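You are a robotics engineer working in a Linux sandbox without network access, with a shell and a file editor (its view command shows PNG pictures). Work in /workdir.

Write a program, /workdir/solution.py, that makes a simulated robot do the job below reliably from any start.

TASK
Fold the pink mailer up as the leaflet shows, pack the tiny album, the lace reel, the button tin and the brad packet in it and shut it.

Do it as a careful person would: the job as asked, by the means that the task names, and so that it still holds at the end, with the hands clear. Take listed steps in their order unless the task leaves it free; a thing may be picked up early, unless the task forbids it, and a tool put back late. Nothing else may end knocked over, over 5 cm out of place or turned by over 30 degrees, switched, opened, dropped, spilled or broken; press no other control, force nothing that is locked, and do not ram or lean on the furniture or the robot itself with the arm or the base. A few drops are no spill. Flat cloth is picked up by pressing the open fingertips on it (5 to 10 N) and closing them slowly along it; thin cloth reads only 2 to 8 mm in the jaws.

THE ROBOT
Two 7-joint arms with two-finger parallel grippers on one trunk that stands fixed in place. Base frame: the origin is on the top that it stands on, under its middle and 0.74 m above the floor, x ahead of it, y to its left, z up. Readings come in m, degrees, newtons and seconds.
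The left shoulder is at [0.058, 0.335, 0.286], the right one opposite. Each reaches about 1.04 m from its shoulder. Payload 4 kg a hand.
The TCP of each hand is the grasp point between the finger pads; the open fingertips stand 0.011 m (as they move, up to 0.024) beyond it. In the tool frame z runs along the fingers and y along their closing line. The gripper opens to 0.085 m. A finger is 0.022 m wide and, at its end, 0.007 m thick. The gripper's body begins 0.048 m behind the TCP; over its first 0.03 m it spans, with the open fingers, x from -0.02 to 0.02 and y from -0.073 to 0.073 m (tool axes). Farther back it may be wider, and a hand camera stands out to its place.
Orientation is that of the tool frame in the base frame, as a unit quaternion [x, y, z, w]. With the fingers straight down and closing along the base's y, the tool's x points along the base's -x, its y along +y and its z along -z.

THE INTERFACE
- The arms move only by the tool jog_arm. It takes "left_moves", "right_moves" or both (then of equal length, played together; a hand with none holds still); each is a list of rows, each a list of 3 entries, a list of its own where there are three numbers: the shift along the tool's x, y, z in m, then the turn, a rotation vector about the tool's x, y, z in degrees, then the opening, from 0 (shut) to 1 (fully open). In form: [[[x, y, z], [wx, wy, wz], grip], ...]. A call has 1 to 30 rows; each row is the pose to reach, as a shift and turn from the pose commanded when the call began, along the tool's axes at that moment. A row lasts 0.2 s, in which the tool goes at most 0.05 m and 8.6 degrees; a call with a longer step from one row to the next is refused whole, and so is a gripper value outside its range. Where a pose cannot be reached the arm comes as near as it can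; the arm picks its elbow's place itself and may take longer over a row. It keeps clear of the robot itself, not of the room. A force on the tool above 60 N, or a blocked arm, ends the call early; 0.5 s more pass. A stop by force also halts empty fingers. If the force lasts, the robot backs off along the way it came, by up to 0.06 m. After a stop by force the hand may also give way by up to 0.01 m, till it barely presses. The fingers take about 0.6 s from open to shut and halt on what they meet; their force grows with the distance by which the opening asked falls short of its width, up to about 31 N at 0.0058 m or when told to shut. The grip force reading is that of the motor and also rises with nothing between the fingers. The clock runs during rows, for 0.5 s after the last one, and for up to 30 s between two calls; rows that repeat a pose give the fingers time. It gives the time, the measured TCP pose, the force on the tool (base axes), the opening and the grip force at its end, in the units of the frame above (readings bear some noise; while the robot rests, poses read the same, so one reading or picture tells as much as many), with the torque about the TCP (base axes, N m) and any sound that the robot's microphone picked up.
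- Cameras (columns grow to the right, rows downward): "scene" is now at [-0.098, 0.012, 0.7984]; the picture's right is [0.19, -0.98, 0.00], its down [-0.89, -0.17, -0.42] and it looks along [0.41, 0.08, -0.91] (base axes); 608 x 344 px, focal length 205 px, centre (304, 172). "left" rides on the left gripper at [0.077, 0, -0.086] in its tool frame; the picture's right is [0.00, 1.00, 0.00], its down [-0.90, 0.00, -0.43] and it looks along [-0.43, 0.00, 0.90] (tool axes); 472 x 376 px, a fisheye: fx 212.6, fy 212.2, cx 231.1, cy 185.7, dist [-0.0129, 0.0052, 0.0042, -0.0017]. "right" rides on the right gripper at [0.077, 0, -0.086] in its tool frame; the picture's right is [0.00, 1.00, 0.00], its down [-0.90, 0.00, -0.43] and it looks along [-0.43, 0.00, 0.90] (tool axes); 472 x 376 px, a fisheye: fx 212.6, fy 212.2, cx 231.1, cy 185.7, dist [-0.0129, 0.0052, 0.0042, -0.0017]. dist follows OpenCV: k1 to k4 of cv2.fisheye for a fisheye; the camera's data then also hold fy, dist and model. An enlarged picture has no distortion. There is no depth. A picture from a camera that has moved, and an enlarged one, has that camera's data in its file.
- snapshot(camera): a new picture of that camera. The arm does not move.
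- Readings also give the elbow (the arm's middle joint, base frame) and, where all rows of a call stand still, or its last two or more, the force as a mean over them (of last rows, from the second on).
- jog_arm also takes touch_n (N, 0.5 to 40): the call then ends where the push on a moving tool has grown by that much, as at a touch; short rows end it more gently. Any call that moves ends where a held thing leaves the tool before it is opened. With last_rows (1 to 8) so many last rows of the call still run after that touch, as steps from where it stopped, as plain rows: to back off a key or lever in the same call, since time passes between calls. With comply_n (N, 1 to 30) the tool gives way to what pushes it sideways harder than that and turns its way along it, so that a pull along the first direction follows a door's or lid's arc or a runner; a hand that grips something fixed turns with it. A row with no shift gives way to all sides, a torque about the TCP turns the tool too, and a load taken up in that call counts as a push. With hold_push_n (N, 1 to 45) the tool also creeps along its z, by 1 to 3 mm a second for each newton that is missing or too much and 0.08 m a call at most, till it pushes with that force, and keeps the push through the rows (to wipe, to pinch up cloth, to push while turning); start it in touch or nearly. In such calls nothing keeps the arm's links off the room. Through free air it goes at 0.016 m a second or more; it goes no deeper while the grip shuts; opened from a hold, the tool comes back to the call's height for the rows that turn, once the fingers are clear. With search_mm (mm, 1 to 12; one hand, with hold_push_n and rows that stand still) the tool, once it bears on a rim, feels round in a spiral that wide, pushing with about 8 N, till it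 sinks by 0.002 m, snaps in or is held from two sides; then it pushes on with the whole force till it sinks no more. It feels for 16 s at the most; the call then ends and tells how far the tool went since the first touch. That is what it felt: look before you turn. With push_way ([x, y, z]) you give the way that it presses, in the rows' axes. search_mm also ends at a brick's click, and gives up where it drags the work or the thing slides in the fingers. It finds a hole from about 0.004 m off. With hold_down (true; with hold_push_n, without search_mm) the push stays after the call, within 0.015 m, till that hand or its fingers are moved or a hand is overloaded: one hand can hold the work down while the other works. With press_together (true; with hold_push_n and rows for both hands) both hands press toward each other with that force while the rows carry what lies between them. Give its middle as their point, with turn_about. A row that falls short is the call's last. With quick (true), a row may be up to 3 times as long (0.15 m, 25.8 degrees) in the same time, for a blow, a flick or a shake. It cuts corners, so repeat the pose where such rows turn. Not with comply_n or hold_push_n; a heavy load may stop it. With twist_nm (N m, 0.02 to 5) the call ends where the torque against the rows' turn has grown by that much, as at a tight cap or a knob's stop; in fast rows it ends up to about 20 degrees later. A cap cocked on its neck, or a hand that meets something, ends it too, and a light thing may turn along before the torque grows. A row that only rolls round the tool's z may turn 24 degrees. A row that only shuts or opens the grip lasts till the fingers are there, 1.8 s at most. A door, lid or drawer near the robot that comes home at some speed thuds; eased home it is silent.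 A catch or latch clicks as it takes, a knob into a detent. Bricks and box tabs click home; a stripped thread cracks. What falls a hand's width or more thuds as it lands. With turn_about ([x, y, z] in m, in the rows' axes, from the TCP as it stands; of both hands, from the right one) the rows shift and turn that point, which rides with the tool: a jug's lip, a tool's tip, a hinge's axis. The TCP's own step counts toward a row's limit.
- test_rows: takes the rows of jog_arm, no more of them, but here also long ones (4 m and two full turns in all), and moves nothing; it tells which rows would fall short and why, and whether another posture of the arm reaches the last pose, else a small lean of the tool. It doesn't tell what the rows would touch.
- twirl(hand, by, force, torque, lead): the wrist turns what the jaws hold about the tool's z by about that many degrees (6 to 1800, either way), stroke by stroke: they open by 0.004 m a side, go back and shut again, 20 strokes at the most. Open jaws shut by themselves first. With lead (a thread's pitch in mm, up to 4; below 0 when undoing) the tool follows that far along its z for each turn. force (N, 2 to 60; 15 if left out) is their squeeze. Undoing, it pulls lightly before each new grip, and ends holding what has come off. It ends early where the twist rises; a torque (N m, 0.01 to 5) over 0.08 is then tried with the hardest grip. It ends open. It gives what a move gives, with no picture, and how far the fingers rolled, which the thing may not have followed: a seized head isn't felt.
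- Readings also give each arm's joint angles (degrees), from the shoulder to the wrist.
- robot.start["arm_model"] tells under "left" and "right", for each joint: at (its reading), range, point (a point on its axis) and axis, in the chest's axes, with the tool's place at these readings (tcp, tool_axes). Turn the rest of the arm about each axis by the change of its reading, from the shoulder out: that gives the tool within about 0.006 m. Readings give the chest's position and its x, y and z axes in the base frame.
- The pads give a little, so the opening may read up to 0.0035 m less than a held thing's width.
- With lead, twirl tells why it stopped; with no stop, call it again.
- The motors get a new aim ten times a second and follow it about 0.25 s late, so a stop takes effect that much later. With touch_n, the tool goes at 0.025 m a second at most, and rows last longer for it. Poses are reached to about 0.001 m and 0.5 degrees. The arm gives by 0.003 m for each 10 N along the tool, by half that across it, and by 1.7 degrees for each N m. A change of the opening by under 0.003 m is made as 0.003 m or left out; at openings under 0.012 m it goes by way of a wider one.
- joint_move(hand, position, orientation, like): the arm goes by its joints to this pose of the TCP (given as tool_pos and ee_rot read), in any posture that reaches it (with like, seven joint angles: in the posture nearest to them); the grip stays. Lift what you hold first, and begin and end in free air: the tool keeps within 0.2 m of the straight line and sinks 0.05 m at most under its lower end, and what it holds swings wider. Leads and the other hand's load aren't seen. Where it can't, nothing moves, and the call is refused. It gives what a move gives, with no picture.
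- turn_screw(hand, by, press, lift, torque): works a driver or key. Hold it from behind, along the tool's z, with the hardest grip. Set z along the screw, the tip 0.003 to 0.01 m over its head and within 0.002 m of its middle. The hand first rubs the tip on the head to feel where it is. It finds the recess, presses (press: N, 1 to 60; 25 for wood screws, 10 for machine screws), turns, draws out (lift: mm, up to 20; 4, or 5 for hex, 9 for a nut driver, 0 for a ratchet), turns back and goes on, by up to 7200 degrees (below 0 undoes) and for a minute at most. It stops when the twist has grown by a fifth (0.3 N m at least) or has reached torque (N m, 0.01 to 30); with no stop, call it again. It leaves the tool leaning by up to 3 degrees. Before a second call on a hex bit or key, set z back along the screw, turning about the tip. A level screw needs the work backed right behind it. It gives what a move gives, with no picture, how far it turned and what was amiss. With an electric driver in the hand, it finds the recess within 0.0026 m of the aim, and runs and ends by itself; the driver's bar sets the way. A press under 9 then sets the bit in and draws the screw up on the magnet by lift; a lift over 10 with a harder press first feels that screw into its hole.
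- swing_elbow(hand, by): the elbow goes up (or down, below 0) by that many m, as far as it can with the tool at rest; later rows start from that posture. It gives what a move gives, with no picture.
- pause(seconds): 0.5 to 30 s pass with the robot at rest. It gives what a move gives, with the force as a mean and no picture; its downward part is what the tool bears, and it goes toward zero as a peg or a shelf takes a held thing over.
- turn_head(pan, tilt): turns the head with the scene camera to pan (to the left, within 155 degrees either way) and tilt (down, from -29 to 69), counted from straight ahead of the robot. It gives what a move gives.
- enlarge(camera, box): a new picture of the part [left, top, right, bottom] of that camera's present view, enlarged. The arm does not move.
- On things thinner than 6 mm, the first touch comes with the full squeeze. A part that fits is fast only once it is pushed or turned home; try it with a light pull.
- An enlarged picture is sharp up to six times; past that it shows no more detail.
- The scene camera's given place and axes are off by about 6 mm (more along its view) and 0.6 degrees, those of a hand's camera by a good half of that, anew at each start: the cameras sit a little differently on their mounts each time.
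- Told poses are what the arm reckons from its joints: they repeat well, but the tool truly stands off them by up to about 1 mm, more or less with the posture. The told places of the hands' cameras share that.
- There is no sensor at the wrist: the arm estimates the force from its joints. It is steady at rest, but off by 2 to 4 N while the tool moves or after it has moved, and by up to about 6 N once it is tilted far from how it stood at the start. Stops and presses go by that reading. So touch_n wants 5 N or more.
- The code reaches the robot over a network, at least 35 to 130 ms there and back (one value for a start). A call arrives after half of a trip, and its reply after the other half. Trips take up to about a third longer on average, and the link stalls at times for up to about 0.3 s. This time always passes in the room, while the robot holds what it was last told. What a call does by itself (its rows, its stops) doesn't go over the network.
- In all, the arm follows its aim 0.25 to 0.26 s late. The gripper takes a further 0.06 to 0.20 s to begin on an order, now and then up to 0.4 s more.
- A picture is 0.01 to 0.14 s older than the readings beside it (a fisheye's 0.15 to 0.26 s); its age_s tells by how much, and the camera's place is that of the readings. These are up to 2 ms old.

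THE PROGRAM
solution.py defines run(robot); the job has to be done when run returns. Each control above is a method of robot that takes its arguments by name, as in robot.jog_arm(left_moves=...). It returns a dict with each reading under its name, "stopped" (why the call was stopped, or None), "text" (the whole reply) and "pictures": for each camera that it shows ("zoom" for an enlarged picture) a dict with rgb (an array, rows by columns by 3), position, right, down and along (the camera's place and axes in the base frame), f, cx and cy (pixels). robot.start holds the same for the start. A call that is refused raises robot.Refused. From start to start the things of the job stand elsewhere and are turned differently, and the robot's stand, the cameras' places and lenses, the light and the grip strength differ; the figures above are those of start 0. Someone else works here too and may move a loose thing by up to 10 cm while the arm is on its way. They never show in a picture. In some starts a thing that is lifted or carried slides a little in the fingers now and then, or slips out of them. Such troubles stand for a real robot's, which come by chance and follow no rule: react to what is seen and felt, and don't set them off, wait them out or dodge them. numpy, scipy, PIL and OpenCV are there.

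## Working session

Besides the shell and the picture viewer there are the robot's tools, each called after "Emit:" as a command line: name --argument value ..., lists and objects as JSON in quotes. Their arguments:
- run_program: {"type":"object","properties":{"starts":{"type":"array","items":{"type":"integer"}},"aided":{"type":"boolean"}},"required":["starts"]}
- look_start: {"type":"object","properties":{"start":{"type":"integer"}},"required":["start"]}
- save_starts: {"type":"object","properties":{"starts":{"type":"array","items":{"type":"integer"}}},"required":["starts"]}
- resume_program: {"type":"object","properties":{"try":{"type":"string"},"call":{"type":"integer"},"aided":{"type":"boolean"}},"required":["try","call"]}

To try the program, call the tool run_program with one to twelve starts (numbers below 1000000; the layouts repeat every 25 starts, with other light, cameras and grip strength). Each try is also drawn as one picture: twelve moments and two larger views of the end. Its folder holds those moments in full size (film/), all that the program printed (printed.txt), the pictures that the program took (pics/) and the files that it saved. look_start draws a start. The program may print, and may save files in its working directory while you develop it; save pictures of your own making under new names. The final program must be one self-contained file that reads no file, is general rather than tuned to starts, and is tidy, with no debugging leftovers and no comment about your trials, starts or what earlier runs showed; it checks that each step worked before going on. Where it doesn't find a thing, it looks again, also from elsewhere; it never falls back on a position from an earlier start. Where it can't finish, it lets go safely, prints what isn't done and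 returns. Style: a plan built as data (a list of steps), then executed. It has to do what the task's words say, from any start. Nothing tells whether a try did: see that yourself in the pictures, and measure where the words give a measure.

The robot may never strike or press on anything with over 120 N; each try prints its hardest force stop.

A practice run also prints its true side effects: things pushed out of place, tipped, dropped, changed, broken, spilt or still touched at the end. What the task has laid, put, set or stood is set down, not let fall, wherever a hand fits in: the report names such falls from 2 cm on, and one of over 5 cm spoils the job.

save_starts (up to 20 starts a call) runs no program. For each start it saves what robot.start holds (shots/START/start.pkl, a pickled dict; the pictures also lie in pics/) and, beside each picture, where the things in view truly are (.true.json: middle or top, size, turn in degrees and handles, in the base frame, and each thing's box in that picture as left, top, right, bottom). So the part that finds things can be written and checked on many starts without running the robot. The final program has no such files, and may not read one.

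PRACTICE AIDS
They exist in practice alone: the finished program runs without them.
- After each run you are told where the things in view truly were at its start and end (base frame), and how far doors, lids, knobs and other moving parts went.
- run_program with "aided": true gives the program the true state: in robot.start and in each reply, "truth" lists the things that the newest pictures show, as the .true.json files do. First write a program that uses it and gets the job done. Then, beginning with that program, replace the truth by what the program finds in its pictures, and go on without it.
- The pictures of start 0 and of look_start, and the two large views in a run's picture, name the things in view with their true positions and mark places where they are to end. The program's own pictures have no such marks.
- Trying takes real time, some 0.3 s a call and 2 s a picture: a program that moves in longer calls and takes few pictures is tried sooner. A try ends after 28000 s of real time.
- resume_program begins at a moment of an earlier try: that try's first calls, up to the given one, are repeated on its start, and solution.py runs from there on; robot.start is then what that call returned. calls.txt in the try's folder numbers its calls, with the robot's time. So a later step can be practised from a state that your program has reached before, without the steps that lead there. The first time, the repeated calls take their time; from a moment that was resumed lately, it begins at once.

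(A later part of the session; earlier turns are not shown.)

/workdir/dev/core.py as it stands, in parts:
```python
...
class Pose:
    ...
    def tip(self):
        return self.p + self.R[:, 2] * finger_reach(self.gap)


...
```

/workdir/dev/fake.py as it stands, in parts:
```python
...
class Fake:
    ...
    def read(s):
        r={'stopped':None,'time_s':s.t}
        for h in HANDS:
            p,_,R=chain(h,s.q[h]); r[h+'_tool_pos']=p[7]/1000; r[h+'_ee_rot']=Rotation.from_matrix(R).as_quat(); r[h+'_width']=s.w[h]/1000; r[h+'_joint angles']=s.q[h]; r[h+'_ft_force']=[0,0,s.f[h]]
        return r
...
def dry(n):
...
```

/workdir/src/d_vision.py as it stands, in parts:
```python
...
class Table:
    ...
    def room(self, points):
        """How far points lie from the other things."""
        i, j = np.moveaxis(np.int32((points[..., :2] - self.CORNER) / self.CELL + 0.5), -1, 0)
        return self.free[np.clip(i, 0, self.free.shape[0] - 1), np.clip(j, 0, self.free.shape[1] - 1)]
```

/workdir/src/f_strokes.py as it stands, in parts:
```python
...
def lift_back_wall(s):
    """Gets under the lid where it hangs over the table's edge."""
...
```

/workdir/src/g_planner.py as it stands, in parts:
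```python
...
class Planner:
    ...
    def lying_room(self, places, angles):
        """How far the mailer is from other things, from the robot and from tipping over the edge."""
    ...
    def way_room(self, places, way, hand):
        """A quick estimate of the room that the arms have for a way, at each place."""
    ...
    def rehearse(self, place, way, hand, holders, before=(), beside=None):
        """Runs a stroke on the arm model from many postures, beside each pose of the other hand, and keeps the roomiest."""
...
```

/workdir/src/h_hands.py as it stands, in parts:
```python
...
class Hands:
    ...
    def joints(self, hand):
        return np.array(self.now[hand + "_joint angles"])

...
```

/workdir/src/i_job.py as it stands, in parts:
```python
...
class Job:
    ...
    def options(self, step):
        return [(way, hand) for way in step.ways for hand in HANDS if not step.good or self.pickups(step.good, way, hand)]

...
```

```bash
cd /workdir; cat src/g_planner.py src/h_hands.py
```

```text
# ---------------------------------------------------------------- where to do each step

DRAG_COST = 1.0
PINCHES = [(hand, s, lean) for hand in HANDS for s in SIDES for lean in (0, 22, -22)]


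def flat_points(points):
    return np.c_[points, np.zeros(len(points))]


def arms_at(hand, places, poses):
    """rough_arm for poses of the mailer's frame, at each of its places."""
    tcp, fingers = np.array([p.p for p in poses]), np.array([p.R[:, 2] for p in poses])
    return rough_arm(hand, carry(places, tcp), carry(places * UP, fingers))


def key_poses(poses, count=7):
    """A few poses whose wrists lie as far apart as can be."""
    wrists, keys = np.array([p.p - p.R[:, 2] * HAND for p in poses]), [0]
    while len(keys) < min(count, len(poses)):
        keys.append(norm(wrists[:, None] - wrists[keys]).min(1).argmax())
    return [poses[i] for i in keys]


def penalty(room):
    return np.where(room < 0, np.inf, np.clip(1 - room / 40, 0, 1) ** 2)


@dataclass
class Choice:
    """A way to do a step, with the hand and postures in which it was rehearsed."""
    room: float
    place: np.ndarray
    way: Way
    hand: str
    joints: np.ndarray
    holder: Pose = None
    holder_joints: np.ndarray = None


class Planner:
    """Finds places on the table at which the arms can do the steps, and ways to drag the mailer there."""

    def __init__(self, table, eye):
        self.table, self.eye = table, eye
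        steps = grid(span(90, 430, 20), span(-600, 600, 20), np.arange(0, 360, 10))
        places = table.out * (table.offset - steps[..., :1]) + np.cross(UP, table.out) * steps[..., 1:2]
        places[..., 2] = wrap(heading(table.out) - 90 + steps[..., 2])
        usable = (places[..., 0] > 100) & (norm(places[..., :2]) < 720)
        index = np.where(usable, np.cumsum(usable).reshape(usable.shape) - 1, -1)
        pairs = [(index[:-1], index[1:]), (index[:, :-1], index[:, 1:]), (index, np.roll(index, 1, 2))]
        links = np.concatenate([np.c_[a.ravel(), b.ravel()] for a, b in pairs])
        self.places, self.links = places[usable], links[(links >= 0).all(1)]

    @staticmethod
    def distance(a, b):
        return norm(np.concatenate([(a - b)[..., :2], 3 * wrap(a - b)[..., 2:]], -1))

    def nearest(self, place):
        return self.distance(self.places, place).argmin()

    def lying_room(self, places, angles):
        """How far the mailer is from other things, from the robot and from tipping over the edge."""
        points = outline_cloud(angles)
        room = np.minimum(self.table.room(carry(places, points[points[:, 2] < 40])).min(-1),
                          self.table.inside(carry(places, cloud(angles).mean(0))))
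        raised = points[points[:, 2] > 12][::3]
        for post in [0 * X, *SHOULDER.values()] if len(raised) else []:
            room = np.minimum(room, norm(carry(places, raised)[..., :2] - post[:2]).min(-1) - 55)
        return room

    def way_room(self, places, way, hand):
        """A quick estimate of the room that the arms have for a way, at each place."""
        room = np.full(len(places), 60.0)
        if way.on_table:
            room[self.table.inside(carry(places, flat_points(way.on_table))).min(-1) < 4] = -99
        if way.off_table:
            room[self.table.inside(carry(places, flat_points(way.off_table))).max(-1) > -4] = -99
        low = np.concatenate([p.p + HAND_BALLS[:, :3] @ p.R.T for p in way.poses + way.holders])
        low = low[low[:, 2] - np.resize(HAND_BALLS[:, 3], len(low)) < 28]
        live = np.flatnonzero(room > 0)
        if len(low):
            low = low[np.unique(np.round(low[:, :2] / 30), axis=0, return_index=True)[1]]
            room[live] = np.minimum(room[live], 2 * (self.table.room(carry(places[live], low)).min(-1) - 12))
            live = np.flatnonzero(room > 0)
        own, balls = arms_at(hand, places[live], key_poses(way.poses))
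        room[live] = np.minimum(room[live], own.min(-1))
        if way.holders:
            balls, live = balls[room[live] > -10], live[room[live] > -10]
            other, other_balls = arms_at(OTHER[hand], places[live], way.holders)
            apart = norm(balls.reshape(len(live), 1, 4 * balls.shape[1], 1, 3) - other_balls[:, :, None]).min((-1, -2)) - 96
            room[live] = np.minimum(room[live], np.minimum(other, apart).max(-1))
        return room

    def step_cost(self, places, options, angles):
        """What it costs to do a step at each place, given its options (way, hand)."""
        cost = penalty(2 * (self.lying_room(places, angles) - 4))
        live = np.flatnonzero(np.isfinite(cost))
        cost[live] += penalty(np.max([self.way_room(places[live], *option) for option in options], 0))
        return cost + 0.04 * (1 - cos(places[:, 2] + 90 - heading(places - self.eye)))

    def look_ahead(self, plan, options):
        """For each step and place: the cost of doing it there and all the rest, and of the rest alone."""
        angles, costs = dict(FLAT), []
        for step in plan:
            costs.append(self.step_cost(self.places, options(step), angles) if angles["front wall"] > 80 else 0)
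            angles.update(step.leaves)
        table, rest = {}, np.zeros(len(self.places))
        for step, cost in zip(plan[::-1], costs[::-1]):
            table[step.name] = (cost + rest, rest)
            rest = np.minimum(cost + rest, DRAG_COST + np.min(cost + rest))
        return table

    def rehearse(self, place, way, hand, holders, before=(), beside=None):
        """Runs a stroke on the arm model from many postures, beside each pose of the other hand, and keeps the roomiest."""
        poses = list(before) + [pose.at(place) for pose in way.poses]
        starts = postures_for(hand, poses[0])
        rows = rows_through(poses[0], poses)
        track = follow(hand, starts, rows)
        strayed = norm(chain(hand, track)[0][:, :, 7] - np.array([row.p for row in rows])).max(1) > 3
        track = track[:, np.unique(np.linspace(0, len(rows) - 1, 24).astype(int))]
        balls = arm_balls(hand, track)
        room = np.minimum(np.where(strayed, -99, self_room(hand, track).min(1)), (balls[:, :, -8:, 2] - 70).min((1, 2)))
        unease = posture_unease(track).mean(1)
        best = None
        for pose in holders or [None]:
            other = OTHER[hand]
            postures = (PARKED[other] if beside is None else beside)[None] if pose is None else postures_for(other, pose.at(place))
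            apart = gaps(balls[:, None], ARM_RADII, arm_balls(other, postures)[None, :, None], ARM_RADII).min(-1)
            rooms = np.minimum(np.minimum(room[:, None], apart + 15), self_room(other, postures))
            score = np.minimum(rooms, 45) - unease[:, None] - posture_unease(postures)
            i, j = np.unravel_index(score.argmax(), score.shape)
            if best is None or rooms[i, j] > best.room + 10 and best.room < 30:
                best = Choice(rooms[i, j], place, way, hand, starts[i], pose, postures[j])
        return best

    def choose(self, place, options, holding=None):
        """The best of the options (way, hand) at this place; keeping the hold (hand, pose) that is on counts for one."""
        def held(way, hand):
            return [pose for pose in way.holders if holding and holding[0] != hand and pose is holding[1]]

        rooms = [self.way_room(place[None], *option)[0] for option in options]
        order = sorted(range(len(options)), key=lambda i: -rooms[i] - 30 * bool(held(*options[i])))
        best = None
        for way, hand in (options[i] for i in order[:4] if rooms[i] > -40):
            choice = self.rehearse(place, way, hand, held(way, hand) + way.holders)
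            if best is None or choice.room > best.room + 5:
                best = choice
            if best.room > 20:
                break
        return best if best and best.room > 0 else None

    def pinch_room(self, places, pinch):
        hand, s, lean = pinch
        pose = pinch_front_wall(s, lean, 0)
        room, balls = arms_at(hand, places, [pose, pose.shifted(UP * 80)])
        twist = wrap(places[:, 2] + heading(s * X) - heading(balls[:, 0, 1] - SHOULDER[hand]))
        return np.minimum(room.min(-1), 3 * (158 - abs(twist)))

    def route(self, place, angles, goal_cost, accept):
        """The first leg (pinch, places) of the cheapest way to drag the mailer to a place that `accept` agrees to."""
        def toll(places):
            return 1 + (np.maximum(28 - self.lying_room(places, angles), 0) / 5) ** 2

        n, (a, b), here = len(self.places), self.links.T, self.nearest(place)
        tolls = toll(self.places)
        edges = []
        for layer, pinch in enumerate(PINCHES, 1):
            room = self.pinch_room(self.places, pinch)
            room[here] = min(self.pinch_room(place[None], pinch)[0], room[here] + 20)
            price = tolls + 4 * penalty(room) + (pinch[2] != 0) / 4
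            cost = self.distance(self.places[a], self.places[b]) * (price[a] + price[b]) / 3000
            ok, stops = np.isfinite(cost), np.flatnonzero((room > 0) & ((tolls < 8) | (np.arange(n) == here)))
            edges += [np.c_[a[ok] + layer * n, b[ok] + layer * n, cost[ok]],
                      np.c_[stops, stops + layer * n, DRAG_COST / 2 + penalty(room[stops]) / 4]]
        edges = np.concatenate(edges)
        graph = sparse.csr_matrix((edges[:, 2], edges[:, :2].T.astype(int)), shape=(n * (len(PINCHES) + 1),) * 2)
        spent, came_from = dijkstra(graph, directed=False, indices=here, return_predecessors=True)
        total = spent[:n] + goal_cost
        for _ in range(12):
            goal = total.argmin()
            if np.isinf(total[goal]):
                break
            if accept(self.places[goal]):
                nodes = [goal]
                while nodes[0] != here:
                    nodes.insert(0, came_from[nodes[0]])
                if len(nodes) == 1:
                    return max(PINCHES, key=lambda pinch: self.pinch_room(place[None], pinch)[0]), [place, self.places[goal]]
                leg = list(itertools.takewhile(lambda node: node >= n, nodes[1:]))
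                pinch = PINCHES[leg[0] // n - 1]
                return pinch, self.straighten([place] + [self.places[node % n] for node in leg[len(leg) > 1:]],
                                              lambda places: toll(places) + 4 * penalty(self.pinch_room(places, pinch)))
            total[self.distance(self.places, self.places[goal]) < 35] = np.inf
        return None

    def between(self, a, b, step):
        return a + np.r_[(b - a)[:2], wrap(b - a)[2]] * span(0, 1, step / max(self.distance(a, b), step))[:, None]

    def straighten(self, path, price):
        def cost(a, b):
            return self.distance(a, b) * price(self.between(a, b, 8)).mean()

        spent = np.r_[0, np.cumsum([min(cost(a, b), 1e5) for a, b in zip(path, path[1:])])]
        kept = [0]
        while kept[-1] < len(path) - 1:
            i = kept[-1]
            kept.append(next(j for j in range(len(path) - 1, i, -1) if j == i + 1 or cost(path[i], path[j]) <= spent[j] - spent[i]))
        return [path[i] for i in kept]


# ---------------------------------------------------------------- moving

class Hands:
    """Moves the hands through poses of the base frame."""

    def __init__(self, robot):
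        self.robot, self.now, self.heard = robot, robot.start, ""
        self.aim = {hand: self.measured(hand) for hand in HANDS}

    def call(self, name, **args):
        reply = getattr(self.robot, name)(**args)
        if "left_tool_pos" in reply:
            self.now = reply
        self.heard += str(reply.get("heard", ""))
        return reply

    def measured(self, hand):
        return Pose(1000 * np.array(self.now[hand + "_tool_pos"]), Rotation.from_quat(self.now[hand + "_ee_rot"]).as_matrix(),
                    min(FULL_GAP, self.width(hand)))

    def width(self, hand):
        return 1000 * self.now[hand + "_width"]

    def load(self, hand):
        """How hard the hand bears down."""
        return self.now[hand + "_ft_force"][2]

    def joints(self, hand):
        return np.array(self.now[hand + "_joint angles"])

    def balls(self, hands=HANDS):
        return np.concatenate([np.c_[arm_balls(hand, self.joints(hand)), ARM_RADII] for hand in hands])

    def resync(self, hand):
        self.aim[hand] = self.measured(hand).opened(self.aim[hand].gap)

    def go(self, hand, path, step=48.0, **options):
        """Jogs along a path; returns why it stopped short, or None."""
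        rows = rows_through(self.aim[hand], path, step)
        while rows:
            start, part, rows = self.aim[hand], rows[:30], rows[30:]
            moves = [[(start.R.T @ (pose.p - start.p) / 1000).tolist(),
                      np.degrees(Rotation.from_matrix(start.R.T @ pose.R).as_rotvec()).tolist(),
                      float(np.clip(pose.gap / FULL_GAP, 0, 1))] for pose in part]
            reply = self.call("jog_arm", **{hand + "_moves": moves}, **options)
            self.aim[hand] = part[-1]
            why = reply["stopped"] or next((key for key in reply if key.startswith(hand + " hand out of reach")), None)
            if why:
                self.resync(hand)
                if "left the tool" not in why:
                    return why
                # Card that springs off the fingers reads as a lost grip; the stroke goes on from that row.
                row = int(why.split()[3])
                rows = rows_through(self.aim[hand], part[row - 1:] + rows, step)
        return None

    def grip(self, hand, gap):
        self.go(hand, [self.aim[hand].opened(gap)])

    def bear_down(self, hand, force):
        """Presses down with a hand that is nearly in touch, and keeps doing so."""
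        pose = self.aim[hand]
        self.go(hand, [pose] * 4, hold_push_n=force, hold_down=True, push_way=(pose.R.T @ -UP).tolist())

    def stops_near(self, hand, joints):
        """Postures higher up, farther out and parked, by way of which an arm can get to or from this one."""
        places, _, R = chain(hand, joints)
        here, stops = Pose(places[7], R, 0), [np.r_[PARKED[hand][:6], joints[6]]]
        for way in (UP, unit(vec(0.2, SHOULDER[hand][1] / 330, 0.7))):
            stops += list(follow(hand, joints[None], [here.shifted(way * d) for d in (50, 100, 160, 220)])[0, 1::2])
        return [q for q in stops if self_room(hand, q) > 0]

    def fly(self, hand, goal, joints, scenery, bulk=0.0):
        """Goes by the joints to a pose in this posture, round the scenery's points and the other arm.

        bulk is how much a held thing stands out from the fingertips.
        """
        start, tree = self.joints(hand), cKDTree(scenery)
        other = arm_balls(OTHER[hand], self.joints(OTHER[hand]))
        radii = ARM_RADII + bulk * (np.arange(len(ARM_RADII)) == 0)

        def cost(a, b):
            track = a + (b - a) * span(0, 1, 4 / max(abs(b - a).max(), 8))[:, None]
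            balls, tcp = arm_balls(hand, track), chain(hand, track)[0][:, 7]
            line = tcp[0] + (tcp[-1] - tcp[0]) * np.linspace(0, 1, 20)[:, None]
            if norm(tcp[:, None] - line).min(1).max() > 175 or tcp[:, 2].min() < min(tcp[0, 2], tcp[-1, 2]) - 35:
                return 0
            room = np.min([self_room(hand, track) + 12, gaps(balls, radii, other, ARM_RADII),
                           (np.minimum(tree.query(balls)[0], balls[..., 2]) - radii).min(-1)], 0)
            travel = norm(np.diff(balls, axis=0)).max(-1)
            return 150 + travel @ (1 + np.exp(np.minimum((16 - np.minimum(room[1:], room[:-1])) / 5, 9)))

        stops = [start, joints] + self.stops_near(hand, start) + self.stops_near(hand, joints)
        costs = np.array([[cost(a, b) if i < j else 0 for j, b in enumerate(stops)] for i, a in enumerate(stops)])
        for _ in range(4):
            came_from = dijkstra(costs, directed=False, indices=1, return_predecessors=True)[1]
            at = np.abs(np.array(stops) - self.joints(hand)).max(1).argmin()
            if at != 1 and came_from[at] < 0:
                break
            try:
                while True:
                    to = 1 if at == 1 else came_from[at]
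                    places, _, R = chain(hand, stops[to])
                    pose = goal if to == 1 else Pose(places[7], R, 0)
                    reply = self.call("joint_move", hand=hand, position=(pose.p / 1000).tolist(), like=stops[to].tolist(),
                                      orientation=Rotation.from_matrix(pose.R).as_quat().tolist())
                    self.aim[hand] = pose.opened(self.aim[hand].gap)
                    if reply["stopped"]:
                        self.resync(hand)
                        return False
                    if to == 1:
                        return True
                    at = to
            except self.robot.Refused:
                costs[at, to] = costs[to, at] = 0
        return False
```

```bash
cd /workdir; cat src/h_zeyes.py src/i_job.py dev/fake.py dev/load.py
```

```text
# ---------------------------------------------------------------- looking

class Eyes:
    """Takes the pictures and keeps the cameras' mount errors."""

    def __init__(self, hands):
        self.hands, self.overview = hands, None
        self.mounts = {camera: np.zeros(6) for camera in ("scene",) + HANDS}

    def picture(self, data, camera):
        fixed = [TRUNK_BALLS[:7], *BASE_BALLS.values()]
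        return Picture(data, self.mounts[camera], np.concatenate([self.hands.balls()] + fixed))

    def snap(self, camera):
        picture = self.picture(self.hands.call("snapshot", camera=camera)["pictures"][camera], camera)
        if camera == "scene":
            self.overview = picture
        return picture

    def zoom(self, points, margin):
        """An enlarged picture, from the head, of these points and so much round them."""
        view = self.overview
        size, pixels = vec(*view.pink.shape[::-1]), view.pixels(points, self.mounts["scene"])
        low, high = pixels.min(0), pixels.max(0)
        half = size * min(np.max(((high - low) / 2 + margin * view.scale(points.mean(0))) / size), 0.5)
        middle = np.clip((low + high) / 2, half, size - half)
        box = [int(v) for v in np.r_[middle - half, middle + half]]
        return self.picture(self.hands.call("enlarge", camera="scene", box=box)["pictures"]["zoom"], "scene")

    def find_blank(self):
        return search_mailer(self.snap("scene"), FLAT)

    def calibrate(self, place, view_from):
        """Looks at the flat mailer from the head and with one hand's camera, turned both ways; returns its place."""
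        def poses_for(hand):
            line = (carry(place, vec(0, 20, 0)) - SHOULDER[hand]) * vec(1, 1, 0)
            ahead, across = unit(line), np.cross(UP, unit(line))
            spot = SHOULDER[hand] * vec(1, 1, 0) + ahead * np.clip(norm(line), 380, 500) + UP * 270
            return [tool(spot + across * side, across * way, FULL_GAP, ahead * -8) for side, way in ((100, 1), (-100, 1), (0, -1))]

        def look(cameras):
            rough = looks[-1][0] if looks else place
            pictures = {c: self.zoom(carry(rough, outline_cloud(FLAT)), 40) if c == "scene" else self.snap(c) for c in cameras}
            looks.append((search_mailer(pictures["scene"], FLAT, rough), pictures))

        hand, looks = max(HANDS, key=lambda h: min(rough_arm(h, p.p, p.R[:, 2])[0] for p in poses_for(h))), []
        for pose in poses_for(hand):
            view_from(hand, pose)
            look(("scene", hand))
        view_from(hand, None)
        look(("scene",))
        mounts, place = fit_mounts(looks, ("scene", hand))
        self.mounts.update(mounts)
        return place

    def hides(self, hand, place, angles, panels):
        """Whether an arm hides much of these panels, or of the floor, from the head."""
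        balls, eye = self.hands.balls([hand]), self.overview.eye
        for name in panels + ["floor"]:
            rays = unit(carry(place, cloud(angles, [name])) - eye)
            if np.mean((norm(np.cross(rays[:, None], balls[:, :3] - eye)) < balls[:, 3] + 10).any(1)) > 0.15:
                return True
        return False

    def track(self, place, angles, step=None, anywhere=False):
        pass

    def find_goods(self, table, known=None, mailer=None):
        pass


# ---------------------------------------------------------------- the job

class Hitch(Exception):
    """A step was broken off and may be tried again."""


class Job:
    def __init__(self, robot):
        self.hands = Hands(robot)
        self.eyes = Eyes(self.hands)
        self.angles, self.goods = dict(FLAT), {}
        self.place = self.planner = self.costs = self.holding = None
        self.plan = make_plan(-1)

    # ---- the course of the job

    def survey(self):
        """Finds the mailer, sets the cameras right by it, maps the table and plans where to work."""
        for hand in HANDS:
            self.park(hand)
        self.hands.call("turn_head", pan=-8, tilt=62)
        self.place = self.eyes.find_blank()
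        self.place = self.eyes.calibrate(self.place, self.view_from)
        overview = self.eyes.snap("scene")
        table = Table(overview, self.place)
        self.goods = self.eyes.find_goods(table)
        middle = np.mean([spot.place for spot in self.goods.values()], 0) - self.place
        self.plan = make_plan(1 if np.cross(table.out, UP) @ middle > 0 else -1)
        self.planner = Planner(table, overview.eye)
        self.costs = self.planner.look_ahead(self.plan, self.options)

    def done(self, step):
        if step.good:
            return step.good in self.goods and self.goods[step.good].packed
        return self.angles[step.panel] >= step.least

    def work(self):
        """Does the first step that isn't done, until there is none."""
        tries = dict.fromkeys((step.name for step in self.plan), 0)
        while True:
            step = next((s for s in self.plan if not self.done(s) and (s.needed or tries[s.name] < 1)), None)
            if step is None:
                return
            tries[step.name] += 1
            if tries[step.name] > 4:
                raise GiveUp(f"could not {step.name}")
            try:
                choice = self.settle(step)
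                if step.good:
                    self.pack(step)
                else:
                    self.fold(step, choice, tries[step.name])
            except Hitch as hitch:
                print(f"{step.name}: {hitch}")

    def finish(self):
        self.let_go()
        for hand in HANDS:
            self.park(hand)

    # ---- getting about

    def scenery(self):
        points = [carry(self.place, cloud(self.angles))] if self.place is not None else [0 * X[None]]
        return np.concatenate(points + [spot.place[None] * vec(1, 1, 0) + 25 * UP for spot in self.goods.values()])

    def fly(self, hand, pose, joints, later=(), bulk=0.0):
        """Brings a hand to a pose in free air; first parks the other one if it is in the way, there or at the later postures."""
        other = OTHER[hand]
        if not (self.holding and self.holding[0] == other):
            apart = gaps(arm_balls(hand, np.array([joints, *later])), ARM_RADII, self.hands.balls([other])[:, :3], ARM_RADII)
            if apart.min() < 45:
                self.park(other)
        if not self.hands.fly(hand, pose, joints, self.scenery(), bulk):
            raise Hitch(f"the {hand} hand did not get there")
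        if not bulk and abs(pose.gap - self.hands.aim[hand].gap) > 1:
            self.hands.grip(hand, pose.gap)

    def park(self, hand):
        joints = np.r_[PARKED[hand][:6], np.clip(self.hands.joints(hand)[6], -150, 150)]
        if abs(self.hands.joints(hand) - joints).max() > 8:
            places, _, R = chain(hand, joints)
            self.hands.fly(hand, Pose(places[7], R, 0), joints, self.scenery())

    def view_from(self, hand, pose):
        """Brings a hand's camera to a pose, or parks it if there is none."""
        if pose is None:
            return self.park(hand)
        postures = postures_for(hand, pose)
        self.fly(hand, pose, postures[(np.minimum(self_room(hand, postures), 40) - posture_unease(postures)).argmax()])

    def play(self, hand, moves):
        """Plays a stroke at the mailer's place. If it is stopped, the hand goes back the way it came."""
        trail = []
        for move in moves:
            path = [pose.at(self.place) for pose in move.poses]
            for part in [[pose, pose] for pose in path] if move.until else [path]:
                trail += part
                why = self.hands.go(hand, part, move.step)
                if move.until and (why or self.hands.load(hand) > move.until):
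                    break
                if why:
                    reached = min(range(len(trail) - len(part), len(trail)), key=lambda i: norm(trail[i].p - self.hands.aim[hand].p))
                    self.hands.go(hand, trail[:max(reached, 1)][::-1], 25)
                    raise Hitch(why)
            if move.dwell:
                self.hands.call("pause", seconds=move.dwell)

    # ---- looking

    def look(self, step=None):
        """Finds the mailer anew and measures what a step has folded; returns how far it has moved."""
        before, watched = self.place, list(step.leaves) if step else []
        for hand in HANDS:
            if step and not (self.holding and self.holding[0] == hand) and self.eyes.hides(hand, self.place, self.angles, watched):
                self.park(hand)
        seen = self.eyes.track(self.place, self.angles, step)
        if seen is None:
            self.finish()
            seen = self.eyes.track(self.place, self.angles, step) or self.eyes.track(self.place, self.angles, step, anywhere=True)
        if seen is None:
            raise GiveUp("the mailer is not to be seen as it should be")
        self.place, self.angles = seen
        return Planner.distance(before, self.place)

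    # ---- holding and dragging

    def let_go(self):
        if self.holding:
            hand, self.holding = self.holding[0], None
            self.hands.resync(hand)
            self.hands.go(hand, [self.hands.aim[hand].shifted(UP * z) for z in (12, 50, 105)])

    def hold(self, choice):
        """Has the other hand hold the mailer down, unless it does so already."""
        hand = OTHER[choice.hand]
        if self.holding and self.holding[0] == hand and self.holding[1] is choice.holder:
            return
        self.let_go()
        low = choice.holder.at(self.place)
        high = follow(hand, choice.holder_joints[None], [low.shifted(UP * z) for z in (45, 90)])[0, -1]
        self.fly(hand, low.shifted(UP * 90), high, [choice.holder_joints])
        if self.look() > 25:
            raise Hitch("the mailer has been moved")
        low = choice.holder.at(self.place)
        self.holding = (hand, choice.holder)
        if self.hands.go(hand, [low.shifted(UP * z) for z in (90, 45, 12, 0)]) is None:
            self.hands.bear_down(hand, 25 if choice.holder.gap else 33)
        if self.hands.load(hand) < 15 or self.look() > 12 or not self.holding:
            self.let_go()
            raise Hitch("the hold on the mailer did not take")

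    def options(self, step):
        return [(way, hand) for way in step.ways for hand in HANDS if not step.good or self.pickups(step.good, way, hand)]

    def settle(self, step):
        """Drags the mailer until it lies where the step can be done; returns how to do it."""
        options, (total, rest) = self.options(step), self.costs[step.name]
        for attempt in range(4):
            here = self.planner.step_cost(self.place[None], options, self.angles)[0] + rest[self.planner.nearest(self.place)]
            movable = self.angles["front wall"] > 70
            if not movable or here < total.min() + DRAG_COST + 0.4 or attempt > 1:
                choice = self.planner.choose(self.place, options, self.holding)
                if choice:
                    return choice
            route = movable and self.planner.route(self.place, self.angles, total, lambda place: self.planner.choose(place, options))
            if not route:
                break
            self.drag(*route)
        choice = self.planner.choose(self.place, options, self.holding)
        if choice is None:
            raise GiveUp(f"no place was found from which to {step.name}")
        return choice

    def drag(self, pinch, path):
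        """Pinches the front wall and slides the mailer through these places."""
        hand, s, lean = pinch
        self.let_go()
        grip, wide, over = (pinch_front_wall(s, lean, gap).shifted(UP * z) for gap, z in ((0, 1), (42, 0), (42, 75)))
        places = np.concatenate([self.planner.between(a, b, 20)[1:] for a, b in zip(path, path[1:])])
        slide = [grip.at(place) for place in places]
        leave = [grip.opened(36).at(path[-1])] * 3 + [over.opened(36).at(path[-1])]
        choice = self.planner.rehearse(path[-1], Way([]), hand, [], [over.at(self.place), wide.at(self.place)] + slide + leave)
        self.park(OTHER[hand])
        self.fly(hand, over.at(self.place), choice.joints)
        if self.look() > 25:
            raise Hitch("the mailer has been moved")
        self.play(hand, [Move([over, wide] + [grip] * 5)])
        why = "the front wall is not in the fingers"
        if 1 < self.hands.width(hand) < 8:
            why = self.hands.go(hand, slide, 22)
        end = self.hands.aim[hand]
        self.hands.go(hand, [end.opened(36)] * 4 + [end.opened(36).shifted(UP * 75)])
        yaw = heading(end.R[:, 1]) - heading(grip.R[:, 1])
        self.place = (end.p - carry(UP * yaw, grip.p)) * vec(1, 1, 0) + UP * yaw
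        self.look()
        if why:
            raise Hitch(why)

    # ---- the steps

    def fold(self, step, choice, attempt):
        self.hold(choice)
        choice = self.planner.rehearse(self.place, choice.way, choice.hand, [], beside=self.hands.joints(OTHER[choice.hand]))
        self.fly(choice.hand, choice.way.poses[0].at(self.place), choice.joints)
        self.hands.heard = ""
        try:
            self.play(choice.hand, choice.way.moves)
        finally:
            self.look(step)

    def pickups(self, name, way, hand):
        """The grips on a good, where it lies, that suit this way of setting it in; the roomiest first."""
        good, spot = GOODS[name], self.goods[name]
        camera, lean = way.grip
        grip = set_in((0, 0), camera * Y, lean, min(good.width + 16, FULL_GAP)).shifted(UP * (spot.floor - CARD))
        places = spot.place + UP * np.arange(0, 360, 15 if good.round else 180)[:, None]
        room = arms_at(hand, places, [grip, grip.shifted(UP * CARRY_HEIGHT)])[0].min(-1)
        fingers = carry(places, grid([-grip.gap / 2 - 5, grip.gap / 2 + 5], [-9, 9], [0]).reshape(-1, 3))
        for other in (g for g in self.goods if g != name):
            room = np.minimum(room, 4 * GOODS[other].distance(uncarry(self.goods[other].place, fingers)).min(-1))
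        return [(room[i], places[i], grip) for i in np.argsort(-room) if room[i] > 0]

    def pack(self, step):
        name, good = step.good, GOODS[step.good]
        self.let_go()
        setting, picking = self.choose_grips(step)
        hand, (over, down) = setting.hand, picking.way.poses
        self.fly(hand, over.at(picking.place), picking.joints)
        before = self.goods[name]
        self.goods = self.eyes.find_goods(self.planner.table, self.goods, self.place)
        moved = (self.goods[name].place - before.place) * vec(1, 1, not good.round)
        if Planner.distance(moved, 0 * X) > 15:
            raise Hitch(f"the {name} has been moved")
        over, down = (pose.at(picking.place + moved) for pose in (over, down))
        self.hands.go(hand, [over, down.shifted(UP * 30)])
        self.hands.go(hand, [down], 12, touch_n=12)
        self.hands.grip(hand, 0)
        if abs(self.hands.width(hand) - good.width + 1.5) > 5:
            self.hands.grip(hand, down.gap)
            self.hands.go(hand, [over])
            raise Hitch(f"the {name} is not in the fingers")
        self.hands.go(hand, [over.opened(0)], 25)
        gate, above, slot = (pose.opened(0) for pose in setting.way.poses)
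        try:
            self.fly(hand, gate.at(self.place), setting.joints, bulk=20)
        except Hitch:
            pass
        self.look()
        if self.hands.width(hand) > good.width - 8:
            self.hands.go(hand, [pose.at(self.place) for pose in (gate, above, slot.shifted(UP * 28))], 25)
            self.hands.go(hand, [slot.shifted(-UP).at(self.place)], 8, touch_n=8)
            self.hands.grip(hand, good.width + 7)
            self.hands.go(hand, [pose.opened(good.width + 7).at(self.place) for pose in (above, gate)], 30)
        self.goods[name] = Spot(carry(self.place, vec(*good.slot, 0)) + UP * self.place[2], CARD)
        self.park(hand)
        self.look()
        self.goods = self.eyes.find_goods(self.planner.table, self.goods, self.place)

    def choose_grips(self, step):
        """How to set a good in and how to pick it up for that."""
        best = (-np.inf,)
        for way, hand in self.options(step):
            setting = self.planner.rehearse(self.place, way, hand, [])
            for room, place, grip in self.pickups(step.good, way, hand)[:24:3 if GOODS[step.good].round else 1]:
                picking = self.planner.rehearse(place, Way([Move([grip.shifted(UP * CARRY_HEIGHT), grip])]), hand, [])
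                score = min(setting.room, picking.room, room, 30) - abs(setting.joints - picking.joints).max() / 15
                best = max(best, (score, setting, picking), key=lambda found: found[0])
        if len(best) == 1:
            raise GiveUp(f"the {step.good} cannot be reached")
        return best[1:]


def run(robot):
    job = Job(robot)
    try:
        job.survey()
        job.work()
    except (GiveUp, Hitch) as trouble:
        print(f"Stopped: {trouble}.")
    job.finish()
    left = [step.name for step in job.plan if step.needed and not job.done(step)]
    print("Not done: " + "; ".join(left) if left else "The mailer is folded, packed and shut.")
# dry run on the arm model: python3 dev/fake.py starts...
exec(open('/workdir/dev/load.py').read()); exec(source())
class Fake:
    class Refused(Exception): pass
    def __init__(s,st):
        s.q={h:np.array(st[h+'_joint angles']) for h in HANDS}; s.w={h:85. for h in HANDS}; s.t=0; s.f={h:0 for h in HANDS}; s.start=s.read(); s.want=3; s.n=0
    def read(s):
        r={'stopped':None,'time_s':s.t}
        for h in HANDS:
            p,_,R=chain(h,s.q[h]); r[h+'_tool_pos']=p[7]/1000; r[h+'_ee_rot']=Rotation.from_matrix(R).as_quat(); r[h+'_width']=s.w[h]/1000; r[h+'_joint angles']=s.q[h]; r[h+'_ft_force']=[0,0,s.f[h]]
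        return r
    def check(s,h,track,tag):
        o=OTHER[h]; a=self_room(h,track).min(); b=gaps(arm_balls(h,track),ARM_RADII,arm_balls(o,s.q[o]),ARM_RADII).min()
        c=99
        if tag=='fly' and JOB.place is not None: c=(cKDTree(JOB.scenery()).query(arm_balls(h,track))[0]-ARM_RADII).min()
        if min(a,b+15,c-3)<0: print('   !!',tag,h,'self %.0f other %.0f box %.0f'%(a,b,c),track[-1].round())
    def jog_arm(s,left_moves=None,right_moves=None,**k):
        h,m=('left',left_moves) if left_moves else ('right',right_moves)
        p,_,R=chain(h,s.q[h]); rows=[Pose(p[7]+R@np.array(a)*1000,R@Rotation.from_rotvec(np.radians(b)).as_matrix(),g) for a,b,g in m]
        tr=follow(h,s.q[h][None],rows+rows[-1:])[0]; s.check(h,tr,'jog'); s.q[h]=tr[-1]; s.w[h]=max(m[-1][2]*85,s.want); s.t+=.2*len(m)+.6; s.f[h]=k.get('hold_push_n',0)
        return s.read()
    def joint_move(s,hand,position,orientation,like):
        q=follow(hand,np.array([like]),[Pose(np.array(position)*1000,Rotation.from_quat(orientation).as_matrix(),0)]*2)[0,-1]
        s.check(hand,s.q[hand]+(q-s.q[hand])*np.linspace(0,1,30)[:,None],'fly'); s.t+=1+abs(q-s.q[hand]).max()/50; s.q[hand]=q; s.n+=1; return s.read()
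    def pause(s,seconds): s.t+=seconds; return s.read()
    def turn_head(s,**k): return s.read()
def dry(n):
    global JOB
    st=pickle.load(open(f'/workdir/shots/{n}/start.pkl','rb')); T={}
    for c in ('left','right','scene'): T.update({t['name']:t for t in json.load(open(f'/workdir/shots/{n}/pics/000_{c}.true.json'))['things']})
    pl=lambda t: vec(t['centre'][0]*1000,t['centre'][1]*1000,t['yaw'])
    rob=Fake(st); JOB=job=Job(rob); e=job.eyes; P0=pl(T['pink mailer'])
    pic=e.picture(st['pictures']['scene'],'scene'); g=search_mailer(pic,FLAT,P0)
    pic.mount=fit_mounts([(g,{'scene':pic})],['scene'])[0]['scene']
    from scipy.optimize import least_squares
    pts=outline_cloud(FLAT); g=fit_mounts([(g,{'scene':pic})],['scene'])[1]; want=pic.pixels(carry(g,pts))
    pic.mount=least_squares(lambda m:(pic.pixels(carry(P0,pts),m)-want).ravel(),pic.mount).x; e.overview=pic
    e.snap=lambda c:pic; e.find_blank=lambda:P0; e.zoom=lambda *a:pic
    globals()['search_mailer_']=search_mailer
    def cal(place,view_from):
        globals()['search_mailer']=lambda *a:P0; globals()['fit_mounts_']=fit_mounts; globals()['fit_mounts']=lambda *a:({},P0)
        r=Eyes.calibrate(e,place,view_from); globals()['search_mailer']=search_mailer_; globals()['fit_mounts']=fit_mounts_; return r
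    e.calibrate=cal
    e.track=lambda place,angles,step=None,anywhere=False:(place,{**angles,**(step.leaves if step else {})})
    def goods(table,known=None,mailer=None):
        if known is None: return {k:Spot(pl(T[k])+UP*(90 if k=='tiny album' else 0),4) for k in GOODS}
        return {k:Spot(v.place,v.floor,v.floor==CARD) for k,v in known.items()}
    e.find_goods=goods
    log=[]
    def wrapf(name,f):
        o=getattr(job,name)
        def g(*a,**k): f(*a); return o(*a,**k)
        setattr(job,name,g)
    def d(pinch,path): rob.want=3; log.append(f'\n  DRAG {pinch[0][0]}{pinch[1]}/{pinch[2]} n{len(path)} room {min(job.planner.lying_room(job.planner.between(a,b,8),job.angles).min() for a,b in zip(path,path[1:])):.0f} -> {path[-1].round().astype(int).tolist()}')
    wrapf('drag',d); wrapf('fold',lambda s,c,a: log.append(f"{''.join(w[0] for w in s.name.split() if w!='the')}:{c.hand[0].upper()}{c.room:.0f}"))
    def pk(s): rob.want=GOODS[s.good].width; a,b=job.choose_grips(s); log.append(f'{s.good.split()[1]}:{a.hand[0].upper()}{a.room:.0f}/{b.room:.0f}')
    wrapf('pack',pk)
    t0=time.time(); t1=t0
    try: job.survey(); t1=time.time(); job.work(); job.finish()
    except (GiveUp,Hitch) as x: log.append('FAIL '+str(x))
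    print(n,P0.round().astype(int).tolist(),'edge',round(job.planner.table.offset) if job.planner else None,f'cpu {t1-t0:.0f}+{time.time()-t1:.0f} sim {rob.t:.0f} flights {rob.n}',' '.join(log),flush=True)
for n in sys.argv[1:]: dry(int(n))
import pickle,json,glob,sys,time
import numpy as np
def source(parts=None):
    fs=sorted(glob.glob('/workdir/src/[a-z]_*.py'))
    return ''.join(open(f).read() for f in fs if parts is None or f.split('/')[-1][0] in parts)
```

```bash
cd /workdir; cat dev/e10.py; cat dev/core.py | sed -n 1,257p | grep -n "def " ; cat dev/dbg.py
```

```text
def run(robot):
    d=Dbg(robot); h=d.h; F=d.see(); d.view=((0,20,60),90)
    h.let_up('right'); h.travel('right',F(tool((200,100,100),-X,0,X*40)),100)
    h.travel('left',F(tool((-30,-10,4),-X,0,-X*10)),110); h.press('left',30); F=d.see()
    hinge=vec(70,66.5,1.5)
    push=lambda a,dx=0: F(tool(arc(hinge,Y,a,np.interp(a,[30,100,135],[155,115,52]))+X*dx+Y*12*np.interp(a,[60,110],[0,1]),-X,0,X*np.interp(a,[60,100,140],[62,45,20])+Y*np.interp(a,[0,70,150],[0,18,12])))
    h.travel('right',push(-22,dx=110),100)
    h.go('right',[push(a) for a in span(-22,95,10)]); rep(d,95,'right')
    h.go('right',[push(a) for a in span(95,25,10)]); rep(d,25,'right')
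    h.let_up('left')
    h.travel('left',F(tool((-212,0,4),-X,0,-X*8)),100); h.press('left',35); F=d.see()
    h.go('right',[push(a) for a in span(25,110,10)]); rep(d,110,'right')
    h.go('right',[push(a) for a in span(110,140,5)]); rep(d,140,'right')
    h.go('right',[push(150)]); rep(d,150,'right')
    h.go('right',[push(160)]); rep(d,160,'right'); d.J()
    h.wait(20); rep(d,160,'right')
    h.go('right',[push(a) for a in span(160,60,10)]+[push(60,dx=120)]); d.view=((0,0,60),110); rep(d,'free','right')
    h.let_up('left'); d.snap('left'); d.snap('right'); print({n:t['now'] for n,t in d.T.items() if 'now' in t})
12:def vec(*parts):
16:def unit(v):
20:def sin(a):
24:def cos(a):
28:def wrap(a):
32:def turn(axis, angle):
36:def span(a, b, step):
44:    def __init__(self, p, R, gap):
47:    def shifted(self, d):
50:    def opened(self, gap):
54:    def wrist(self):
58:    def tip(self):
62:def finger_reach(gap):
67:def tool(point, camera, gap=0.0, lean=(0, 0, 0), pad=None):
82:def lean_and_heading(R):
90:def blend(a, b, t, winding=0):
98:def top_elbow(hand, pose):
105:def posture(hand, pose, elbow=None):
115:def zyz(R, flip=False):
120:def joints_for(hand, pose, swivel=0.0, flip=False):
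136:    def __init__(self, robot):
143:    def call(self, name, **args):
149:    def measured(self, hand):
154:    def resync(self, hand):
157:    def width(self, hand):
160:    def force(self, hand):
163:    def play(self, rows, **options):
183:    def rows(self, hand, path, step=48.0, start=None):
192:    def go(self, hand, path, step=48.0, **options):
195:    def route(self, hand, goal, height):
209:    def travel(self, hand, goal, height):
215:    def fly(self, hand, goal, height, swivel=0):
225:    def raise_elbow(self, hand):
231:    def wait(self, seconds):
234:    def press(self, hand, force):
238:    def let_up(self, hand, by=30.0):
246:    def __init__(self, x, y, yaw):
249:    def __call__(self, thing):
256:    def local(self, point):
class Dbg:
    def __init__(s,robot,gaps=None):
        s.h=Hands(robot); s.T={}; s.scene=None
        for k,g in (gaps or {}).items(): s.h.aim[k].gap=g
        for k in HANDS:
            if s.h.aim[k].gap<2: s.h.aim[k].gap=0
    def note(s,r):
        s.fresh=[]
        for t in r.get('truth') or []:
            n=t['name'].replace('pink mailer ',''); s.T[n]=t; s.fresh.append(n)
        return r
    def snap(s,cam='scene'):
        r=s.note(s.h.call('snapshot',camera=cam))
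        if cam=='scene': s.scene=r['pictures']['scene']
        return r
    def fit(s):
        V={'front wall':(0,-66.5),'back wall':(0,66.4),'right outer wall':(108.4,0),'left outer wall':(-108.4,0)}
        A=[(0,0)];B=[s.T['pink mailer']['centre'][:2]]
        for n in s.fresh:
            if n in V: A.append(V[n]);B.append(s.T[n]['pivot'][:2])
        A=np.array(A);B=np.array(B)*1000;a=A-A.mean(0);c=B-B.mean(0)
        th=np.degrees(np.arctan2((a[:,0]*c[:,1]-a[:,1]*c[:,0]).sum(),(a*c).sum())) if len(A)>3 else s.T['pink mailer']['yaw']
        s.F=Frame(*(B.mean(0)-turn(UP,th)[:2,:2]@A.mean(0)),th); return s.F
    def see(s):
        s.snap(); return s.fit()
    def zoom(s,P=(0,0,30),half=60):
        if s.scene is None: s.see()
        c=s.scene; d=s.F(P)/1000-c['position']; z=d@c['along']
        u=c['cx']+c['f']*(d@c['right'])/z; v=c['cy']+c['f']*(d@c['down'])/z
        return s.note(s.h.call('enlarge',camera='scene',box=[int(u-half),int(v-half*.56),int(u+half),int(v+half*.56)]))
    def A(s,tag,P=(0,0,30),half=70):
        s.zoom(P,half); m=s.T['pink mailer']
        o=f"{tag} t={s.h.now['time_s']:.0f} {np.round(np.array(m['centre'])*1000).astype(int).tolist()} {m['yaw']} {m['tilt']} "+' '.join(''.join(w[0] for w in n.split())+'=%.0f'%s.T[n]['now'] for n in sorted(s.fresh) if 'now' in s.T[n] and abs(s.T[n]['now'])>1.4)
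        for h in HANDS: o+=f" |{h[0]} F={np.round(s.F.R.T@s.h.force(h)).astype(int).tolist()}"
        if 'heard' in str(s.h.now.keys()): o+=' HEARD'
        print(o)
    def J(s):
        for h in HANDS: print('  ',h,np.round(s.h.now[h+'_joint angles']).astype(int).tolist(),np.round(posture(h,s.h.measured(h),np.array(s.h.now[h+'_elbow'])*1000)).tolist(),np.round(posture(h,s.h.measured(h))).tolist())
_call=Hands.call
def _c(self,name,**a):
    before={k:v for k,v in self.now.items() if k!='pictures'}
    r=_call(self,name,**a)
    if name in ('jog_arm','joint_move','swing_elbow'):
        import pickle
        with open('moves.pkl','ab') as f: pickle.dump((name,a,before,{k:v for k,v in r.items() if k!='pictures'}),f)
    for k in r:
        if 'sound' in k or 'heard' in k or 'micro' in k: print('   SOUND',k,r[k])
    return r
Hands.call=_c
def arc(hinge,out,a,r): return np.asarray(hinge,float)+out*r*cos(a)+UP*r*sin(a)
def names(d,keys):
    d.zoom(*d.view); o=''
    for n in sorted(d.fresh):
        k=''.join(w[0] for w in n.split())
        if k in keys.split(): o+=f" {k}={d.T[n]['now']:.0f}"
    return o
def dirn(s,a): return s*X*cos(a)+UP*sin(a)
def rep(d,a,hand,keys='fw bw l rfe lfe rbe lbe rlw llw tf low lwt liw row rwt riw'):
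    h=d.h; o=names(d,keys); F=d.F
    o=' '.join(w for w in o.split() if abs(float(w.split('=')[1]))>1.5)
    print(a,o,'F',np.round(F.R.T@h.force(hand)).astype(int),'err',np.round(F.local(h.measured(hand).tip)-F.local(h.aim[hand].tip)).astype(int),[int(v*1000) for v in d.T['pink mailer']['centre']],d.T['pink mailer']['yaw'])
```

```bash
cd /workdir; cat > /tmp/d1.py <<'EOF'
import sys; sys.argv=['x']
exec(open('/workdir/dev/fake.py').read())
dry(13)
job=JOB; pl=job.planner
ang=dict(FLAT); 
for st in job.plan[:2]: ang.update(st.leaves)
for st in job.plan[2:4]:
    print(st.name, 'lying ok', (pl.lying_room(pl.places,ang)>4).sum(), 'of', len(pl.places))
    for k,(way,hand) in enumerate(job.options(st)):
        r=pl.way_room(pl.places,way,hand); r=np.minimum(r,2*(pl.lying_room(pl.places,ang)-4))
        i=r.argmax(); print(' ',k,hand,(r>0).sum(),r.max().round(),pl.places[i].round())
        if r.max()>-30:
            c=pl.rehearse(pl.places[i],way,hand,way.holders); print('    rehearse',c.room.round(),c.joints.round())
    ang.update(st.leaves)
for s in (1,):
  for p in Way(lift_back_wall(s)).poses: print(p.tip.round(), (p.p-p.R[:,2]*HAND).round(), p.R[:,0].round(2))
EOF
python3 /tmp/d1.py
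```

```text
13 [298, -162, 100] edge 494 cpu 11+3 sim 48 flights 9 hfwu:R51 ffw:R28 FAIL no place was found from which to lift the back wall
lift the back wall lying ok 8381 of 34776
  0 left 7 18.0 [ 402. -184.  -91.]
    rehearse -116.0 [ -3.  75.   0.  84. -87.  91. -39.]
  1 right 0 -42.0 [ 399. -584.  -91.]
  2 left 0 -99.0 [ 399. -584.  -11.]
  3 right 0 -35.0 [404. -64. -91.]
fold the back wall lying ok 8854 of 34776
  0 left 7 24.0 [ 403. -124.  -91.]
    rehearse -61.0 [ -4.  85.   0.  57. -70. 108.  -8.]
  1 right 0 -22.0 [ 399. -584.  -91.]
    rehearse -61.0 [ 22.  91.  -0.  42.  59. 123.  13.]
  2 left 0 -44.0 [404. -64. -61.]
  3 right 0 -16.0 [404. -64. -91.]
    rehearse -61.0 [-22.  90.  -0.  45. -59. 121. -11.]
[208. 172. 104.] [541. 172. 104.] [ 0.   -0.31 -0.95]
[193. 172. -46.] [526. 172. -46.] [ 0.   -0.31 -0.95]
[ 78. 172. -46.] [411. 172. -46.] [ 0.   -0.31 -0.95]
[ 78. 177. -31.] [411. 177. -31.] [ 0.   -0.18 -0.98]
[ 78. 181. -16.] [411. 181. -16.] [ 0.   -0.05 -1.  ]
[ 78. 182.  -1.] [411. 183. -14.] [-0.04  0.09 -1.  ]
[ 78. 181.  15.] [408. 222. -10.] [-0.1   0.21 -0.97]
[ 78. 172.  28.] [400. 254.   2.] [-0.15  0.31 -0.94]
[ 78. 159.  37.] [388. 281.  20.] [-0.21  0.4  -0.89]
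[ 78. 146.  43.] [371. 304.  45.] [-0.25  0.47 -0.85]
[ 78. 132.  47.] [351. 322.  75.] [-0.29  0.53 -0.8 ]
[ 78. 119.  48.] [334. 323. 113.] [-0.29  0.6  -0.75]
[ 78. 108.  46.] [332. 305. 135.] [-0.3   0.69 -0.66]
[ 78. 100.  50.] [331. 288. 161.] [-0.31  0.76 -0.57]
[78. 94. 54.] [329. 268. 187.] [-0.32  0.82 -0.47]
[78. 86. 57.] [327. 246. 210.] [-0.33  0.87 -0.36]
[78. 79. 59.] [326. 221. 231.] [-0.35  0.9  -0.25]
[78. 70. 60.] [316. 212. 246.] [-0.4   0.9  -0.17]
[78. 97. 52.] [330. 279. 174.] [-0.32  0.79 -0.52]
[ 78. 138.  46.] [360. 315.  61.] [-0.27  0.51 -0.82]
[188. 138.  46.] [470. 315.  61.] [-0.27  0.51 -0.82]
[188. 138.  96.] [470. 315. 111.] [-0.27  0.51 -0.82]
```

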